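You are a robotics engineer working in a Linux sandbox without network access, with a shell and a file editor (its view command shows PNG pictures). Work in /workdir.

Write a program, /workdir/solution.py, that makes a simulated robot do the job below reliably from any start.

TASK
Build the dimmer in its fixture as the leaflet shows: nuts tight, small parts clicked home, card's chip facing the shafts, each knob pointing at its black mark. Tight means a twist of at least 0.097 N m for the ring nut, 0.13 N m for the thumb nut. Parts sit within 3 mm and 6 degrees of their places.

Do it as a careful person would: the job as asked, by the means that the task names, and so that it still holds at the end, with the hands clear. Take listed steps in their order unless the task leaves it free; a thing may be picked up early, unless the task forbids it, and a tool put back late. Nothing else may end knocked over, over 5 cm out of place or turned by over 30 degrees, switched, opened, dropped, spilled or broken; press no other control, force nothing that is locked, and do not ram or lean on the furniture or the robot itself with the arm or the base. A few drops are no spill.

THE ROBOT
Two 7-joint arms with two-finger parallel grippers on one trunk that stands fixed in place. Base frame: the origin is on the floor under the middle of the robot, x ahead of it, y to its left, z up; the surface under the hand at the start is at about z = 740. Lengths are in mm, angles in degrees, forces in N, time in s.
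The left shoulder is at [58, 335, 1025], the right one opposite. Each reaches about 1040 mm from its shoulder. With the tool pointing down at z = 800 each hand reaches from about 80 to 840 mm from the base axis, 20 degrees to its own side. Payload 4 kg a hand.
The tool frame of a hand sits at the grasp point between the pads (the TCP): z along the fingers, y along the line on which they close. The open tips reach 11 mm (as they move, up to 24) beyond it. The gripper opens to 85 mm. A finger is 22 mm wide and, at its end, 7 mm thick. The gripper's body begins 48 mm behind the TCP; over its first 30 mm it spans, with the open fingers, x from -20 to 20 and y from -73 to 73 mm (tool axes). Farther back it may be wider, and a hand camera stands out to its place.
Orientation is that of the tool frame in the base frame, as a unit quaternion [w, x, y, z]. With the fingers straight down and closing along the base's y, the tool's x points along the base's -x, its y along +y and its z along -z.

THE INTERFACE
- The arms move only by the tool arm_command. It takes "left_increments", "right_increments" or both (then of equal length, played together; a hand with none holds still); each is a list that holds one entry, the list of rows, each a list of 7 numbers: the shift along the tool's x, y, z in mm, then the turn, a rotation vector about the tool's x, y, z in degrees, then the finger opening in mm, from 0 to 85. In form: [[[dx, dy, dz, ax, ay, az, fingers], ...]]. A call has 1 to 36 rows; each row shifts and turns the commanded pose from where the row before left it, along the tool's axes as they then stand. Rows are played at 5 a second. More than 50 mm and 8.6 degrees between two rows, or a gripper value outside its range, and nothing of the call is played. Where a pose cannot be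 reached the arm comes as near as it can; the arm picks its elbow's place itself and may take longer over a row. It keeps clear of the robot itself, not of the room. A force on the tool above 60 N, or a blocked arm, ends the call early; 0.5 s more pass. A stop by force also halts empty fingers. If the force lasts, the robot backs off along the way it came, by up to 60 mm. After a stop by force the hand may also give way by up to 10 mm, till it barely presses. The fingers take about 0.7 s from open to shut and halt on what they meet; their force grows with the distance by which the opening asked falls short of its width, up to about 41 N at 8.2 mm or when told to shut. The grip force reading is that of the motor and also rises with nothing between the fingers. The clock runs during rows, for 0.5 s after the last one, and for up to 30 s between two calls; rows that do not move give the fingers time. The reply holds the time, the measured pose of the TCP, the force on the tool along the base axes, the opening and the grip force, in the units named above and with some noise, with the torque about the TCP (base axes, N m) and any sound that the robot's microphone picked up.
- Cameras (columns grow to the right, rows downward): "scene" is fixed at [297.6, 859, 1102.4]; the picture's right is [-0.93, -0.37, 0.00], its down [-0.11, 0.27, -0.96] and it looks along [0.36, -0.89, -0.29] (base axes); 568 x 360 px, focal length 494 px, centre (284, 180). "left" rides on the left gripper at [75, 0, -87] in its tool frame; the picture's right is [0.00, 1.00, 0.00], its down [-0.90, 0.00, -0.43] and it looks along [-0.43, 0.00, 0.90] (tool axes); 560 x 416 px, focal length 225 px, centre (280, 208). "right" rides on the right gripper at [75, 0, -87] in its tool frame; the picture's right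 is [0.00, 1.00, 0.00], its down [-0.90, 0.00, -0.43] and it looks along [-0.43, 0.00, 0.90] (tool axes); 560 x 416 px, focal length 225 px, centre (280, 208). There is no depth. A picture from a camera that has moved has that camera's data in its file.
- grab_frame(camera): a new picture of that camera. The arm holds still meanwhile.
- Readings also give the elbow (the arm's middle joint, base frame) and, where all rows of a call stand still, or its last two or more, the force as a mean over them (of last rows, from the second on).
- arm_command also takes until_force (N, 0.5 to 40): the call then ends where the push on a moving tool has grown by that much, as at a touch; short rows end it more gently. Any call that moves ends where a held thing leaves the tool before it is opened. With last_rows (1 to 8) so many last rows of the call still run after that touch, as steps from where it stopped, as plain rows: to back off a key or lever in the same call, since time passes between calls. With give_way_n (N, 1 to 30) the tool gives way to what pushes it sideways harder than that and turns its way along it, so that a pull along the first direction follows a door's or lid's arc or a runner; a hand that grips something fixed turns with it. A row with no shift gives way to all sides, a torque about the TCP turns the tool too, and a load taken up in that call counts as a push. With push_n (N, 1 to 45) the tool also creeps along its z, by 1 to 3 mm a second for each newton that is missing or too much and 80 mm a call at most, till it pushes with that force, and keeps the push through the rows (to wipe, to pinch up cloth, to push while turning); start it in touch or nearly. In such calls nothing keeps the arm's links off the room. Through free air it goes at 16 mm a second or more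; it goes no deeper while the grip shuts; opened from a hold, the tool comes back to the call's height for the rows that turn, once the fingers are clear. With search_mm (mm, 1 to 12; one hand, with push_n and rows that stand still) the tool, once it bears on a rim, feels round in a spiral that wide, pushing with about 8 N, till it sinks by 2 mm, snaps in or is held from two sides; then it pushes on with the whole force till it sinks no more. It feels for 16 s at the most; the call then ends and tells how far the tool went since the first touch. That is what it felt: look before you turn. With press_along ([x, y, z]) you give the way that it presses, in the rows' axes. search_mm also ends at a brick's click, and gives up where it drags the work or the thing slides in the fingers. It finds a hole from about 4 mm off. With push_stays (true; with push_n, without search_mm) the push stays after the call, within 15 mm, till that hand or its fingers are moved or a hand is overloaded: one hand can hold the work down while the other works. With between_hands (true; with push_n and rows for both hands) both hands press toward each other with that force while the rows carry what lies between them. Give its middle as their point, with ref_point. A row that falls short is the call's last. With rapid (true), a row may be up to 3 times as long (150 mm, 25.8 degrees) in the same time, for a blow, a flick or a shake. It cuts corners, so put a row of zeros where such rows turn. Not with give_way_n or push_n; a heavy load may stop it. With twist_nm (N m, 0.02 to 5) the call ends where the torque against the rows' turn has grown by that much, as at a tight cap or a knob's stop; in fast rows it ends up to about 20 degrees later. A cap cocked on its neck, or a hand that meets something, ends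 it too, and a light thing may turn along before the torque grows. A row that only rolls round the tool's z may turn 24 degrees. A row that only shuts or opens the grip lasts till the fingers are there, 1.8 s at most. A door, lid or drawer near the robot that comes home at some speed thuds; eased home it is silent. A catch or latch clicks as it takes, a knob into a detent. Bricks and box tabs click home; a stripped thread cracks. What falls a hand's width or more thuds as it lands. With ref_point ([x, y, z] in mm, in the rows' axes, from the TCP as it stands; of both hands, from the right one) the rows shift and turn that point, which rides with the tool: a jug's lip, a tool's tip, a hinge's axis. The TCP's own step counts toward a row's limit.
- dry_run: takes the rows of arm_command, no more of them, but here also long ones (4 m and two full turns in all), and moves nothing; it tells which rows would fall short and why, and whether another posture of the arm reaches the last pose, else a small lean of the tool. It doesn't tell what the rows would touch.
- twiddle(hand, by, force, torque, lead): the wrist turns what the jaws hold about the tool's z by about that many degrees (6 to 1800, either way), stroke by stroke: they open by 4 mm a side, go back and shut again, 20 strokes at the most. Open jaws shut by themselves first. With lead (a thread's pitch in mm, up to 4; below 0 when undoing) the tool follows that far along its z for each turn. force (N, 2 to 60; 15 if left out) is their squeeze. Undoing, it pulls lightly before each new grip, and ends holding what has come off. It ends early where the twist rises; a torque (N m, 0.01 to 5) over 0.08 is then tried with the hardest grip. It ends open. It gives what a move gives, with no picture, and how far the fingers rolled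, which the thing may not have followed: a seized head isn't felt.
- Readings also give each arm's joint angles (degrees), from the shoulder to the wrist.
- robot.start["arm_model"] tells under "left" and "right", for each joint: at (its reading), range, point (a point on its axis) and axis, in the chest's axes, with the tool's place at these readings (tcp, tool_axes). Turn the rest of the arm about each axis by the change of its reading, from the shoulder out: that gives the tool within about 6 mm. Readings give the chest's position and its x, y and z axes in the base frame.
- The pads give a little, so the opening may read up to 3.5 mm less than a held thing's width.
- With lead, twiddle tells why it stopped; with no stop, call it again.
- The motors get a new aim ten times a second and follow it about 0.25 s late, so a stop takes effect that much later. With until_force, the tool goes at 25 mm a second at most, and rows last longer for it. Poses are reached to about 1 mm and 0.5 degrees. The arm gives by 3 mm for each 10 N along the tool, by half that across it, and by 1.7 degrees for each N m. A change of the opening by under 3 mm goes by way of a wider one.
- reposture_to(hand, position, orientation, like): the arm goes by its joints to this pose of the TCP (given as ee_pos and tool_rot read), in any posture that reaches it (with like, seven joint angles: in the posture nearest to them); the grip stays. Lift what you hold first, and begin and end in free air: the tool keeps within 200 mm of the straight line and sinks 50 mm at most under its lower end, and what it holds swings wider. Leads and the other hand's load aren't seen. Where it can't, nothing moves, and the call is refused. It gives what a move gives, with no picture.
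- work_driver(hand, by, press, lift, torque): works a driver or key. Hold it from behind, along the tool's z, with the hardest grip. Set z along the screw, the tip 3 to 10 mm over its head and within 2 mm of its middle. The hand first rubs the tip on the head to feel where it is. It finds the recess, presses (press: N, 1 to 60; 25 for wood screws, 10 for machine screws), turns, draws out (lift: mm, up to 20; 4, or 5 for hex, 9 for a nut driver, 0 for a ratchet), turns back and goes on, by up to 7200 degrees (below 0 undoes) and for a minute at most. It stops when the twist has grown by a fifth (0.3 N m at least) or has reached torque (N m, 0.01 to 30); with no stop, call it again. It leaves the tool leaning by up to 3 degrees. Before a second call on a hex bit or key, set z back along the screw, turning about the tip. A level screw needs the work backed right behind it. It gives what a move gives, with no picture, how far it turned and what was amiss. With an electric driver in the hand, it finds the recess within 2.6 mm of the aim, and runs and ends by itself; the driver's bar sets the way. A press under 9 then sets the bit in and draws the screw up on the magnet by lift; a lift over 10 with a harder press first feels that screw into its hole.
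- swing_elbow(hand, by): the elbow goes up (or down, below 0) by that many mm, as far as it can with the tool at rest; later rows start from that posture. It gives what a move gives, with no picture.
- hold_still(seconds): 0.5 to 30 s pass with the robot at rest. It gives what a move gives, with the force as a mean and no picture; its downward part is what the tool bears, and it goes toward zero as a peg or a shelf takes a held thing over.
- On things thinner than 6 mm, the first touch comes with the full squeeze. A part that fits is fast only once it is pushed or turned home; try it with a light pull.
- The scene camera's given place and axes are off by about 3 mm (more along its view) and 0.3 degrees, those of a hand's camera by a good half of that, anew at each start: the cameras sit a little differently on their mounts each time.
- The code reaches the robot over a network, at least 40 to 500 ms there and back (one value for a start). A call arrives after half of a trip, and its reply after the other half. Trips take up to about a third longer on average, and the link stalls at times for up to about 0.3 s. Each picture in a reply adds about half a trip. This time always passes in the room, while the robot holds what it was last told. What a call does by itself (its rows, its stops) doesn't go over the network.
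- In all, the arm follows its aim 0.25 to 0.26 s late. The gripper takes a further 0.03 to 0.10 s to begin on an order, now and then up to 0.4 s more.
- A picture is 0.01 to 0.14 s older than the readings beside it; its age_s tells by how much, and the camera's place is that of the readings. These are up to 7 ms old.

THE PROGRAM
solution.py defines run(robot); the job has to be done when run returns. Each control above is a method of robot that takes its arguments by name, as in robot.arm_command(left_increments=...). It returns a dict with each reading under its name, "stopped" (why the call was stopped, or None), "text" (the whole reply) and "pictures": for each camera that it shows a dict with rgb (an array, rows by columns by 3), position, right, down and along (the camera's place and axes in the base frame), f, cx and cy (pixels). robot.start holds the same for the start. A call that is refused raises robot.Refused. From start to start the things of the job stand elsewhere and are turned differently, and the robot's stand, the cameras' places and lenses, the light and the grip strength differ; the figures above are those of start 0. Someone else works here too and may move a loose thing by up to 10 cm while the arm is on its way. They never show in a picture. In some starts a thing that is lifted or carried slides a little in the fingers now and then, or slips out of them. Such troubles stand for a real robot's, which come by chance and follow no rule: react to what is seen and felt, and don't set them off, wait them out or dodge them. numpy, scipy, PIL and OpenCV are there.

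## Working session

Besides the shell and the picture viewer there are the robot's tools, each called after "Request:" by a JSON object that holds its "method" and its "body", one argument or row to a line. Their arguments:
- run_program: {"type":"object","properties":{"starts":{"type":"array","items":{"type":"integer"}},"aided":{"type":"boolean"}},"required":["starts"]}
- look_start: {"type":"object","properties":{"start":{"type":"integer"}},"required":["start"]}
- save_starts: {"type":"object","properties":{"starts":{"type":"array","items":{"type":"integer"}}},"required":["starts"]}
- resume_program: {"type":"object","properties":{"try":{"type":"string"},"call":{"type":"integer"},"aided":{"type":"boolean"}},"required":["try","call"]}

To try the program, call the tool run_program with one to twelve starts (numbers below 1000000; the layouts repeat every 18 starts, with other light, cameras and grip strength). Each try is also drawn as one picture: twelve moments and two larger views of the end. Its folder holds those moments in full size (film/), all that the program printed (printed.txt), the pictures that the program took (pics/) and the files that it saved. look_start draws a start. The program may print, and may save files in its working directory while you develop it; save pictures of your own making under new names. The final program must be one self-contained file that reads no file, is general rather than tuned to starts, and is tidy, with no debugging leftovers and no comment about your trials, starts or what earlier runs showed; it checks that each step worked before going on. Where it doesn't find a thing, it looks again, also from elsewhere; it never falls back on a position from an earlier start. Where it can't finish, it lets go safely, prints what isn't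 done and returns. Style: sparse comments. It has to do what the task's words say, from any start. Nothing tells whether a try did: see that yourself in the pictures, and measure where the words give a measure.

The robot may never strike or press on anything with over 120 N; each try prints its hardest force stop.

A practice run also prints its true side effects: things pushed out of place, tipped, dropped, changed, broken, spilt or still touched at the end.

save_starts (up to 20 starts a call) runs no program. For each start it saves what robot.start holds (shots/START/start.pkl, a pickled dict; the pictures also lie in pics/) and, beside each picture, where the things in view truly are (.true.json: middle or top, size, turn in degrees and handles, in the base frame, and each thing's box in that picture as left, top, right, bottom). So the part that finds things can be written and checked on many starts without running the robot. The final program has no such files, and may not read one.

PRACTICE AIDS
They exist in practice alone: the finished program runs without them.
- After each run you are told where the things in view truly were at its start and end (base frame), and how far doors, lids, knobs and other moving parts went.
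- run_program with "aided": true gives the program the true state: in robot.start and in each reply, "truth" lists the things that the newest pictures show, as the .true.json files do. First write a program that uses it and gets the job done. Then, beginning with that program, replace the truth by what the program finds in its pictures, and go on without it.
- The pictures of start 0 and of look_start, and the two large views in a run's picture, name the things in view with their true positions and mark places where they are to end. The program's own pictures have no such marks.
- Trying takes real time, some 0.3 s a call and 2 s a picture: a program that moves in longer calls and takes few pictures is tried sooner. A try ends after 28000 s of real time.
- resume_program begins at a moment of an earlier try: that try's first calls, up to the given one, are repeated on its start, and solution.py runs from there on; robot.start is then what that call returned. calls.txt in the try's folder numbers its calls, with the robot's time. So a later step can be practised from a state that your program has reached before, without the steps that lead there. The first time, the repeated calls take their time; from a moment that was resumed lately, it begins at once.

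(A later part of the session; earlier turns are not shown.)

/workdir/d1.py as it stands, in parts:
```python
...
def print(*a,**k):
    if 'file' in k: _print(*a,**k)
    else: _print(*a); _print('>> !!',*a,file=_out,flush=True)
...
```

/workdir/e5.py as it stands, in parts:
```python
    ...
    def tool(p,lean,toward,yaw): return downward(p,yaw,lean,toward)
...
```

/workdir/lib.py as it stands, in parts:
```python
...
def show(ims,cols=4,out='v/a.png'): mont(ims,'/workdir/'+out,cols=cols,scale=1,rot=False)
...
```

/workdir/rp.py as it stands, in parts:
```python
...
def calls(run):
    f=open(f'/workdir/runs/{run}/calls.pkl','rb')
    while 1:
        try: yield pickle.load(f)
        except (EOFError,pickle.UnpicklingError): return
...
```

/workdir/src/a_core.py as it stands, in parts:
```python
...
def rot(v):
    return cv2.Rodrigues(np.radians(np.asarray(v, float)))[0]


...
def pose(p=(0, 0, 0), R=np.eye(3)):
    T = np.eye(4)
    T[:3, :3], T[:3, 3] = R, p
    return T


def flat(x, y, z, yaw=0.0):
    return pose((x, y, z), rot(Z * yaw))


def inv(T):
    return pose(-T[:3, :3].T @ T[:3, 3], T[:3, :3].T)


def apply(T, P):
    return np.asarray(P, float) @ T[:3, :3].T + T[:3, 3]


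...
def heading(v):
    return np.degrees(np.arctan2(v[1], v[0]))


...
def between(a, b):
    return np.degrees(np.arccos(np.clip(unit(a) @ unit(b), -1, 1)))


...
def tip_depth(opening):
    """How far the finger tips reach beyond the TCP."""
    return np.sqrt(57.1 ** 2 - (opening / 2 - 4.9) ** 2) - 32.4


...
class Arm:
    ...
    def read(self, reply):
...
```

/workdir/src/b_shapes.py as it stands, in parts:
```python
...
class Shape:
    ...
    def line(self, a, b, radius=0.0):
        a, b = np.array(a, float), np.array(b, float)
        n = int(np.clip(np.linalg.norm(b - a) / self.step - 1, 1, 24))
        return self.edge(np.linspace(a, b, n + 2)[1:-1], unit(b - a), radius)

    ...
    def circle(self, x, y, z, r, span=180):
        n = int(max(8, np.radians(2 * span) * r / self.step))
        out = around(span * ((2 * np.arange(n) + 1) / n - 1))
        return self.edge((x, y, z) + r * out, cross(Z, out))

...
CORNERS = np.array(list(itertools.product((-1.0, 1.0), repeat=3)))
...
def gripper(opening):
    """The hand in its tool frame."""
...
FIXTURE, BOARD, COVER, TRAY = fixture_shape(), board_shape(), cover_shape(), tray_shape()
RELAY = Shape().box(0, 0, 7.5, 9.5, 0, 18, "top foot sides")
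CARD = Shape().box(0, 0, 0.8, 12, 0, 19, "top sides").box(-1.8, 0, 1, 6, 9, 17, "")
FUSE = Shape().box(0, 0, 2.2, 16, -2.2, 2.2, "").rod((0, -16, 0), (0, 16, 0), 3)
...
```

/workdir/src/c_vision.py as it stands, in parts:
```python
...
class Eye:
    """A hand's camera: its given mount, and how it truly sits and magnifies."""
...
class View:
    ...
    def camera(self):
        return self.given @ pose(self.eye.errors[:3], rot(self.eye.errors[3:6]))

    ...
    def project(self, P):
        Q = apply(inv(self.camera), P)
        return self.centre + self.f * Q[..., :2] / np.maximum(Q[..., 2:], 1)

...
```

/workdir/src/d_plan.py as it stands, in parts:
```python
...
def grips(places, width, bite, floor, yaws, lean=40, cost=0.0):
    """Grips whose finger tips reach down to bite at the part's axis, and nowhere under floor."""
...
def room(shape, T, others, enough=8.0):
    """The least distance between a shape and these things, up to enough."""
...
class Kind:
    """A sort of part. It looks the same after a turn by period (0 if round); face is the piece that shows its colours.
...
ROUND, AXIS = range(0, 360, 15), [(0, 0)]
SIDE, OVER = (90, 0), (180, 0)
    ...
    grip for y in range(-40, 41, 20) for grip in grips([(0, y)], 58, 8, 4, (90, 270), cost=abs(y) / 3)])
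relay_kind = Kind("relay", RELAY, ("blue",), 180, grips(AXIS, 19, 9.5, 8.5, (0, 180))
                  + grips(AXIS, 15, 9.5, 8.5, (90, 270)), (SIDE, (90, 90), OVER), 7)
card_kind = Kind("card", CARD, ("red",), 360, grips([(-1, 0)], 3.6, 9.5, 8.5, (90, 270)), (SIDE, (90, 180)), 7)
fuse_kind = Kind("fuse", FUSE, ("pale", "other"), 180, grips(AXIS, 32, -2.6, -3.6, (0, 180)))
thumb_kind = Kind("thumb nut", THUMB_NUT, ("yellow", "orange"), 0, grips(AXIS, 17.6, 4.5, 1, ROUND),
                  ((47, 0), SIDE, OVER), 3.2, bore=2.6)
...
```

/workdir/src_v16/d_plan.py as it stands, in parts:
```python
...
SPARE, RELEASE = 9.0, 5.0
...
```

```bash
cd /workdir && top -bn1 | head -9 | tail -3; cat > t32.py <<'E'
from rp import *
B=[(BOARD,flat(0,0,20)),(FIXTURE,np.eye(4))]
for k,goal,extra in ((relay_kind,flat(13,40,22.5),[]),(card_kind,flat(13,0,22),[(RELAY,flat(13,40,22.5))]),(fuse_kind,flat(13,-40.6,29.5),[(CARD,flat(13,0,22))]),(fuse_kind,flat(13,-40.6,33),[(CARD,flat(13,0,22))])):
    print(k.name)
    for w in sorted({g.width for g in k.grips}):
        G=[g for g in k.grips if g.width==w][:17]
        print('  ',w,[(int(heading((goal@g.tool)[:3,2])),round(between(g.tool[:3,2],-Z)),round(float(room(gripper(round(w+RELEASE)),goal@g.tool,B+extra,5)),1)) for g in G])
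t0=time.time()
for i in range(1000): rot(Z*i)
print(time.time()-t0)
E
python t32.py
```

```text
  PID USER      PR  NI    VIRT    RES    SHR S  %CPU  %MEM     TIME+ COMMAND
    1 root      10 -10   67752  13300   9632 S   4.8   0.3   2:33.85 process_a+
    2 root      20   0       0      0      0 S   0.0   0.0   0:00.00 kthreadd
relay
   15 [(90, 40, -4.1), (90, 35, -3.7), (90, 30, -4.0), (90, 25, -4.0), (90, 20, -3.4), (90, 15, -2.1), (90, 10, -1.3), (90, 5, -0.5), (0, 0, 0.7), (-90, 5, -0.5), (-90, 10, -1.3), (-90, 15, -2.1), (-90, 20, -3.4), (-90, 25, -4.0), (-90, 30, -4.0), (-90, 35, -3.7), (-90, 40, -4.1)]
   19 [(0, 40, -5.0), (0, 35, -5.3), (0, 30, -5.4), (0, 25, -4.5), (0, 20, -3.0), (0, 15, -2.2), (0, 10, -1.1), (0, 5, -0.5), (0, 0, 2.5), (180, 5, 2.8), (180, 10, 2.8), (180, 15, 1.1), (180, 20, -0.3), (180, 25, -0.5), (180, 30, 0.5), (180, 35, 2.3), (180, 40, 2.7)]
card
   3.6 [(90, 40, -3.7), (90, 35, -4.3), (90, 30, -4.6), (90, 25, -4.7), (90, 20, -3.9), (90, 15, -2.8), (90, 10, -1.9), (90, 5, -1.3), (0, 0, 0.4), (-90, 5, -1.3), (-90, 10, -1.9), (-90, 15, -2.8), (-90, 20, -3.9), (-90, 25, -4.7), (-90, 30, -4.6), (-90, 35, -4.3), (-90, 40, -3.7)]
fuse
   32 [(0, 40, -5.4), (0, 35, -5.4), (0, 30, -5.4), (0, 25, -5.4), (0, 20, -5.4), (0, 15, -4.3), (0, 10, -3.7), (0, 5, -1.5), (0, 0, 0.6), (180, 5, 0.6), (180, 10, 0.6), (180, 15, 0.6), (180, 20, -0.2), (180, 25, -0.4), (180, 30, 0.3), (180, 35, 0.6), (180, 40, 0.6)]
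fuse
   32 [(0, 40, -5.0), (0, 35, -5.4), (0, 30, -5.4), (0, 25, -5.4), (0, 20, -4.4), (0, 15, -3.4), (0, 10, -2.5), (0, 5, -1.2), (0, 0, 2.0), (180, 5, 2.2), (180, 10, 2.7), (180, 15, 1.1), (180, 20, -0.2), (180, 25, -0.4), (180, 30, 0.3), (180, 35, 1.2), (180, 40, 1.5)]
0.020761966705322266
```

```bash
cd /workdir && python - <<'E'
p='/workdir/src/d_plan.py'; s=open(p).read()
s=s.replace('''relay_kind = Kind("relay", RELAY, ("blue",), 180, grips(AXIS, 19, 9.5, 8.5, (0, 180))
                  + grips(AXIS, 15, 9.5, 8.5, (90, 270)), (SIDE, (90, 90), OVER), 7)
card_kind = Kind("card", CARD, ("red",), 360, grips([(-1, 0)], 3.6, 9.5, 8.5, (90, 270)), (SIDE, (90, 180)), 7)
fuse_kind = Kind("fuse", FUSE, ("pale", "other"), 180, grips(AXIS, 32, -2.6, -3.6, (0, 180)))
''','''relay_kind = Kind("relay", RELAY, ("blue",), 180, [
    grip for x in (0, -5, 5) for bite in (10.5, 12.5)
    for grip in grips([(x, 0)], 19, bite, bite - 1, (0, 180), cost=abs(x) / 2 + bite - 10.5)], (SIDE, (90, 90), OVER), 7)
card_kind = Kind("card", CARD, ("red",), 360, [
    grip for bite in (11, 13) for grip in grips([(-1, 0)], 3.6, bite, bite - 1, (90, 270), cost=bite - 11)],
    (SIDE, (90, 180)), 7)
fuse_kind = Kind("fuse", FUSE, ("pale", "other"), 180, [
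    grip for x in (0, -5, 5) for grip in grips([(x, 0)], 32, -2.2, -3.2, (0, 180), 40 - 6 * abs(x), abs(x) / 2)])
''')
open(p,'w').write(s)
E
cat > t32.py <<'E'
from rp import *
B=[(BOARD,flat(0,0,20)),(FIXTURE,np.eye(4))]
for k,goal,extra,hd in ((relay_kind,flat(13,40,22.5),[],0),(card_kind,flat(13,0,22),[(RELAY,flat(13,40,22.5))],90),(fuse_kind,flat(13,-40.6,29.5),[(CARD,flat(13,0,22))],0),(fuse_kind,flat(13,-40.6,33),[(CARD,flat(13,0,22))],0)):
    print(k.name)
    for p in (0,5,10,15,20,25,30):
        G=[g for g in k.grips if round(between(g.tool[:3,2],-Z))==p and (p==0 or abs(heading(g.tool[:3,2])-hd)<5) and heading(g.tool[:3,1])>-45 and heading(g.tool[:3,1])<135]
        print('  ',p,[(round(g.cost,1),round(float(room(gripper(round(g.width+RELEASE)),goal@g.tool,B+extra,5)),1)) for g in G])
E
python t32.py
```

```text
relay
   0 [(0.0, 3.1), (2.0, 3.8), (2.5, -1.2), (4.5, -1.2), (2.5, 4.8), (4.5, 5.0)]
   5 [(1.0, 0.5), (3.0, 2.5), (3.5, -1.7), (5.5, -1.4), (3.5, 3.8), (5.5, 4.6)]
   10 [(2.0, -0.5), (4.0, 1.5), (4.5, -2.1), (6.5, -1.9), (4.5, 0.8), (6.5, 1.7)]
   15 [(3.0, -1.3), (5.0, 0.1), (5.5, -1.2), (7.5, -1.6), (5.5, 0.6), (7.5, 1.1)]
   20 [(4.0, -2.1), (6.0, -1.0), (6.5, -1.9), (8.5, -2.0), (6.5, -1.1), (8.5, -0.4)]
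   25 [(5.0, -3.6), (7.0, -2.4), (7.5, -2.1), (9.5, -2.0), (7.5, -3.9), (9.5, -2.2)]
   30 [(6.0, -4.5), (8.0, -2.8), (8.5, -2.0), (10.5, -2.5), (8.5, -5.0), (10.5, -3.3)]
card
   0 [(0.0, 1.9), (2.0, 3.4)]
   5 [(1.0, 0.2), (3.0, 2.2)]
   10 [(2.0, -0.6), (4.0, 1.4)]
   15 [(3.0, -1.8), (5.0, 0.2)]
   20 [(4.0, -2.8), (6.0, -0.9)]
   25 [(5.0, -3.3), (7.0, -1.5)]
   30 [(6.0, -3.3), (8.0, -1.6)]
fuse
   0 [(0.0, 0.6), (2.5, -2.8), (2.5, 0.6)]
   5 [(1.0, -1.5), (3.5, -4.6), (3.5, 0.6)]
   10 [(2.0, -3.7), (4.5, -5.1), (4.5, -0.2)]
   15 [(3.0, -4.2)]
   20 [(4.0, -5.4)]
   25 [(5.0, -5.4)]
   30 [(6.0, -5.4)]
fuse
   0 [(0.0, 2.0), (2.5, -1.3), (2.5, 2.9)]
   5 [(1.0, -1.2), (3.5, -2.2), (3.5, 2.1)]
   10 [(2.0, -2.1), (4.5, -2.6), (4.5, 0.4)]
   15 [(3.0, -3.2)]
   20 [(4.0, -4.0)]
   25 [(5.0, -5.4)]
   30 [(6.0, -5.4)]
```

```bash
cd /workdir && cat > t33.py <<'E'
from rp import *
from scipy.spatial.transform import Rotation as Ro
last=None; ims=[]; k=0
st=None
for name,kw,r in calls('017_start0'):
    if name=='start': st=r; eyes={h:Eye(r['pictures'][h],pose(r[h+'_ee_pos'],Ro.from_quat(np.roll(r[h+'_tool_rot'],-1)).as_matrix())) for h in('left','right')}
    elif name=='arm_command': last=r
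    elif name=='grab_frame':
        h=kw['camera']; o='left' if h=='right' else 'right'
        p=dict(r['pictures'][h]); p['rgb']=cv2.imdecode(p['rgb'],1)[...,::-1]
        v=View(eyes[h],p,last[h+'_width']); T=pose(last[o+'_ee_pos'],Ro.from_quat(np.roll(last[o+'_tool_rot'],-1)).as_matrix())
        im=cv2.resize(np.ascontiguousarray(((p['rgb'][...,::-1]/255.)**.5*255).astype(np.uint8)),None,fx=2,fy=2,interpolation=cv2.INTER_CUBIC)
        for b in gripper(round(last[o+'_width'])).boxes[:-2]:
            C=b[:3]+CORNERS*b[3:]; u=v.project(apply(T,C))*2+.5
            for i in range(8):
                for j in range(i):
                    if abs(CORNERS[i]-CORNERS[j]).sum()==2: cv2.line(im,tuple(u[i].astype(int).tolist()),tuple(u[j].astype(int).tolist()),(255,0,255),1,cv2.LINE_AA)
        if k in(0,1,4,5): ims.append(cv2.resize(im,None,fx=.62,fy=.62,interpolation=cv2.INTER_AREA))
        k+=1
show(ims,2)
E
python t33.py
```

```text
(no output)
```

View /workdir/v/a.png

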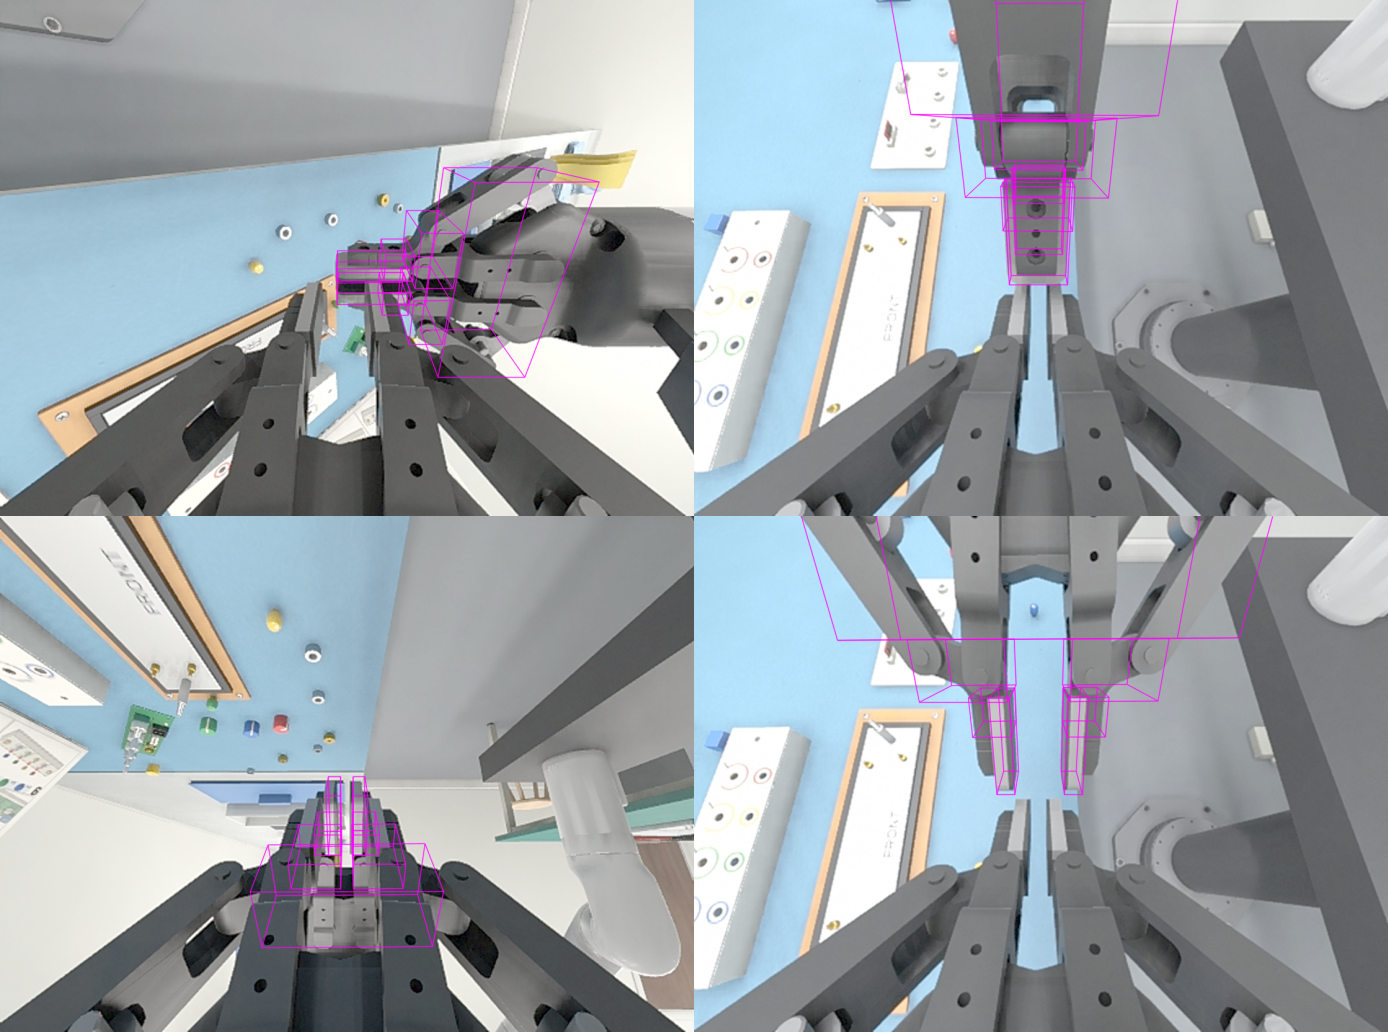

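```bash
cd /workdir && cat > t34.py <<'E'
from rp import *
from scipy.spatial.transform import Rotation as Ro
ims=[]; k=0
def rect(v,T,P0,a,b,ra,rb,S=9):
    A,B=np.meshgrid(np.arange(ra[0],ra[1],1/S),np.arange(rb[0],rb[1],1/S))
    P=apply(T,P0+A[...,None]*a+B[...,None]*b); u=v.project(P).astype(np.float32)
    im=cv2.remap(np.ascontiguousarray(((v.rgb[...,::-1]/255.)**.45*255).astype(np.uint8)),u,None,cv2.INTER_CUBIC)
    for x in range(ra[0],ra[1],5):
        for y in range(rb[0],rb[1],5): cv2.circle(im,((x-ra[0])*S,(y-rb[0])*S),2 if x%10==0 and y%10==0 else 1,(0,0,255) if x==0 or y==0 else (255,0,255),-1)
    return im
for name,kw,r in calls('017_start0'):
    if name=='start': eyes={h:Eye(r['pictures'][h],pose(r[h+'_ee_pos'],Ro.from_quat(np.roll(r[h+'_tool_rot'],-1)).as_matrix())) for h in('left','right')}
    elif name=='arm_command': last=r
    elif name=='grab_frame':
        h=kw['camera']; o='left' if h=='right' else 'right'
        p=dict(r['pictures'][h]); p['rgb']=cv2.imdecode(p['rgb'],1)[...,::-1]
        v=View(eyes[h],p,last[h+'_width']); T=pose(last[o+'_ee_pos'],Ro.from_quat(np.roll(last[o+'_tool_rot'],-1)).as_matrix())
        w=last[o+'_width']; c=apply(inv(T),v.camera[:3,3]); tip=tip_depth(w)
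        if k==5: print(w,c,tip); ims.append(rect(v,T,np.array([8*np.sign(c[0]),0,tip]),Y,Z,(-5,55),(-70,10)))
        if k==1: print(w,c,tip); ims.append(rect(v,T,np.array([0,(w/2+12)*np.sign(c[1]),tip]),X,Z,(-25,25),(-70,10)))
        k+=1
show(ims,2)
E
python t34.py
```

```text
19.8 [  1.23 107.56 -30.14] 24.480664553079905
19.8 [-107.77    0.77  -31.44] 24.480664553079905
```

View /workdir/v/a.png

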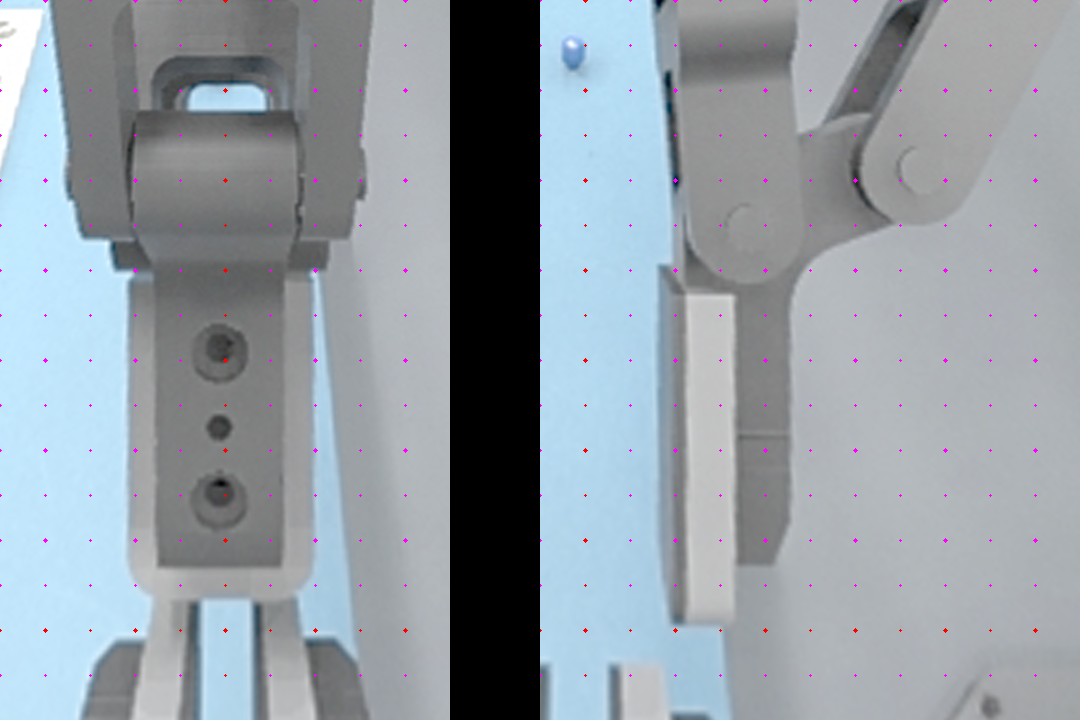

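```bash
cd /workdir && wc -l src/*.py && cat src/a_core.py
```

```text
  255 src/a_core.py
  179 src/b_shapes.py
  213 src/c_vision.py
  224 src/d_plan.py
  249 src/e_find.py
  601 src/f_job.py
   31 src/z_dev.py
 1752 total
"""Builds the four-channel dimmer in its fixture. Lengths in mm, angles in degrees, forces in N."""
import dataclasses
import functools
import itertools

import cv2
import numpy as np
from scipy.spatial.transform import Rotation

X, Y, Z = np.eye(3)
FLIP = np.diag([-1.0, 1.0, -1.0])


class Trouble(Exception):
    """A step did not work."""


# ---------------------------------------------------------------- geometry

def rot(v):
    return cv2.Rodrigues(np.radians(np.asarray(v, float)))[0]


def rotvec(R):
    return Rotation.from_matrix(R[:3, :3]).as_rotvec(degrees=True)


def pose(p=(0, 0, 0), R=np.eye(3)):
    T = np.eye(4)
    T[:3, :3], T[:3, 3] = R, p
    return T


def flat(x, y, z, yaw=0.0):
    return pose((x, y, z), rot(Z * yaw))


def inv(T):
    return pose(-T[:3, :3].T @ T[:3, 3], T[:3, :3].T)


def apply(T, P):
    return np.asarray(P, float) @ T[:3, :3].T + T[:3, 3]


def shifted(T, d):
    return pose(T[:3, 3] + d, T[:3, :3])


def apart(A, B):
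    return np.linalg.norm(A[:2, 3] - B[:2, 3])


def unit(v):
    return v / (np.sqrt((v * v).sum(-1, keepdims=True)) + 1e-9)


def wrap(a):
    return (a + 180) % 360 - 180


def heading(v):
    return np.degrees(np.arctan2(v[1], v[0]))


def around(angles):
    a = np.radians(angles)
    return np.stack([np.cos(a), np.sin(a), 0 * a], -1)


def cross(a, b):
    return a[..., [1, 2, 0]] * b[..., [2, 0, 1]] - a[..., [2, 0, 1]] * b[..., [1, 2, 0]]


def between(a, b):
    return np.degrees(np.arccos(np.clip(unit(a) @ unit(b), -1, 1)))


def swing(a, b):
    """The shortest rotation vector that takes direction a to b."""
    return unit(cross(a, b)) * between(a, b)


def downward(p, yaw=0.0, lean=0.0, toward=0.0):
    """A tool pose with the fingers down, their tips leaning in the direction toward."""
    return pose(p, rot(rot(Z * toward) @ -Y * lean) @ rot(Z * yaw) @ FLIP)


def tip_depth(opening):
    """How far the finger tips reach beyond the TCP."""
    return np.sqrt(57.1 ** 2 - (opening / 2 - 4.9) ** 2) - 32.4


# ---------------------------------------------------------------- arms

UPPER_ARM, FOREARM, HAND = 420.8, 314.4, 309.5
REACH = 729.0
GIVE = 0.8  # mm for each N that the tool presses down with


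class Arm:
    def __init__(self, robot, name):
        self.robot, self.name = robot, name
        self.side = 1 if name == "left" else -1
        chest = np.array(robot.start["chest position"], float)
        joints = np.array(robot.start["arm_model"][name]["point"], float)
        self.shoulder = chest + [joints[0, 0], joints[0, 1], joints[1, 2]]
        self.fingers, self.fixture, self.load, self.held = 85.0, None, None, 0.0
        self.read(robot.start)
        self.aim = self.now
        self.eye = Eye(robot.start["pictures"][name], self.now)

    def read(self, reply):
        w, x, y, z = reply[self.name + "_tool_rot"]
        self.now = pose(reply[self.name + "_ee_pos"], Rotation.from_quat([x, y, z, w]).as_matrix())
        self.winding = -self.side * reply[self.name + "_joint angles"][6]
        self.width = reply[self.name + "_width"]
        self.force = np.array(reply[self.name + "_force"], float)
        self.reply = reply
        return reply

    @property
    def at(self):
        return self.now[:3, 3]

    def bearing(self, p):
        return heading(p - self.shoulder)

    def stretch(self, T):
        return np.linalg.norm(T[:3, 3] - HAND * T[:3, 2] - self.shoulder)

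    def wrist_angles(self, T):
        """The wrist's bend, the hand's roll (0 in mid range), and whether the wrist has to flip over to get there."""
        span = T[:3, 3] - HAND * T[:3, 2] - self.shoulder
        d, along = np.linalg.norm(span), unit(span)
        a = min((UPPER_ARM ** 2 - FOREARM ** 2 + d * d) / (2 * d), UPPER_ARM)
        up = rot(along * -12 * self.side) @ unit(Z - along * along[2])
        forearm = unit(span - a * along - np.sqrt(UPPER_ARM ** 2 - a * a) * up)
        across = unit(cross(cross(along, up), forearm))
        inward, aside = -across @ T[:3, 2], cross(forearm, across) @ T[:3, 2]
        return between(forearm, T[:3, 2]), heading(T[:3, :3].T @ forearm), inward < 0.25 and abs(aside) < 0.42

    def reaches(self, T, limit=REACH):
        if not 330 < self.stretch(T) <= limit:
            return False
        bend, roll, flipped = self.wrist_angles(T)
        return 18 < bend < 110 and abs(roll) < 163 and not flipped

    def eased(self, T, limit=REACH - 4):
        """T, leaned just enough to be within reach."""
        axis = rot(Z * self.bearing(T[:3, 3])) @ -Y
        for lean in range(60):
            out = pose(T[:3, 3], rot(axis * lean) @ T[:3, :3])
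            if self.stretch(out) <= limit:
                break
        return out

    def over(self, p, yaw, opening):
        """The most upright pose that has the finger tips at p."""
        R = self.eased(downward(p + Z * tip_depth(opening), yaw), REACH)[:3, :3]
        return pose(p - R[:, 2] * tip_depth(opening), R)

    def split(self, T, winding=0.0):
        """T's orientation as a lean and a yaw, the yaw counted along the roll joint's range."""
        lean = swing(-Z, T[:3, 2])
        yaw = heading((rot(-lean) @ T[:3, :3] @ FLIP)[:, 0])
        middle = self.bearing(T[:3, 3]) + 180 + winding + wrap(self.wrist_angles(T)[1] - winding)
        return lean, middle + wrap(yaw - middle)

    def path(self, targets, speed):
        """Poses a row apart along straight lines through the targets, from the commanded pose."""
        path = [self.aim]
        lean1, yaw1 = self.split(self.aim, self.winding)
        for T in targets:
            lean0, yaw0, (lean1, yaw1) = lean1, yaw1, self.split(T)
            if np.linalg.norm(rotvec(inv(path[-1]) @ T)) < 20 and apart(T, path[-1]) < 35:
                yaw1 = yaw0 + wrap(yaw1 - yaw0)
            turn = np.hypot(np.linalg.norm(lean1 - lean0), yaw1 - yaw0)
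            start = path[-1][:3, 3]
            n = int(np.ceil(max(np.linalg.norm(T[:3, 3] - start) / speed, turn / 7.5, 0.1) - 1e-3))
            for s in np.arange(1, n + 1) / n:
                R = rot(lean0 + s * (lean1 - lean0)) @ rot(Z * (yaw0 + s * (yaw1 - yaw0))) @ FLIP
                path.append(pose(start + s * (T[:3, 3] - start), R))
        return path

    def rows(self, targets, fingers=None, speed=45.0, rest=0):
        self.fingers = self.fingers if fingers is None else float(np.clip(fingers, 0, 85))
        path = self.path(targets, speed)
        steps = [inv(a) @ b for a, b in zip(path, path[1:])]
        return [[*map(float, T[:3, 3]), *map(float, rotvec(T)), self.fingers] for T in steps] + [self.still()] * rest

    def still(self):
        return [0.0] * 6 + [self.fingers]

    def follow(self, rows, reply, pushing=False):
        """Keeps track of the commanded pose, which the tool misses by a little each time."""
        self.read(reply)
        for row in rows:
            self.aim = self.aim @ pose(row[:3], rot(row[3:6]))
        miss = inv(self.aim) @ self.now
        far, turn = self.error(self.aim)
        if "on the row's line" in reply["text"] and any(rows[0][:3]):
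            way = unit(np.array(rows[0][:3]))
            self.aim = self.aim @ pose(way * (way @ miss[:3, 3]))
        elif reply["stopped"] or "now the measured" in reply["text"]:
            self.aim = self.now
        elif pushing:
            self.aim = shifted(self.now, -Z * GIVE * self.force[2])
        elif np.linalg.norm(self.force) < 3 and not any(rows[-1][:6]):
            share = 0.35 if far < 2 and turn < 1 else 0.8
            self.aim = self.aim @ pose(share * miss[:3, 3], rot(share * rotvec(miss)))

    def play(self, rows, **options):
        for i in range(0, len(rows), 36):
            reply = self.robot.arm_command(**{self.name + "_increments": [rows[i:i + 36]]}, **options)
            self.follow(rows[i:i + 36], reply, "push_n" in options)
            if reply["stopped"]:
                break
        return self.reply

    def go(self, *targets, fingers=None, speed=45.0, rest=0, **options):
        return self.play(self.rows(targets, fingers, speed, rest), **options)

    def error(self, T):
        return np.linalg.norm(T[:3, 3] - self.at), np.linalg.norm(rotvec(inv(self.now) @ T))

    def settle(self, T, within=0.8, tries=3, **options):
        """Goes to T and corrects what the tool misses it by."""
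        for _ in range(tries):
            self.go(T, rest=3, **options)
            far, turn = self.error(T)
            if self.reply["stopped"] or (far < within and turn < 0.8):
                break

    def grip(self, fingers):
        self.fingers = float(fingers)
        return self.play([self.still()] * 2)

    def look(self):
        picture = self.robot.grab_frame(camera=self.name)["pictures"][self.name]
        self.eye.mounts = self.eye.mounts[-14:] + [inv(self.now) @ camera_pose(picture)]
        return View(self.eye, picture, self.width)


def together(moves, rest=0):
    """Plays the rows of both arms at once; moves maps each arm to its rows."""
    n = max(map(len, moves.values())) + rest
    for i in range(0, n, 36):
        piece = {arm: (rows + [arm.still()] * n)[i:min(i + 36, n)] for arm, rows in moves.items()}
        reply = next(iter(moves)).robot.arm_command(**{arm.name + "_increments": [piece[arm]] for arm in moves})
        for arm in moves:
            arm.follow(piece[arm], reply)
        if reply["stopped"]:
            break
    return reply
```

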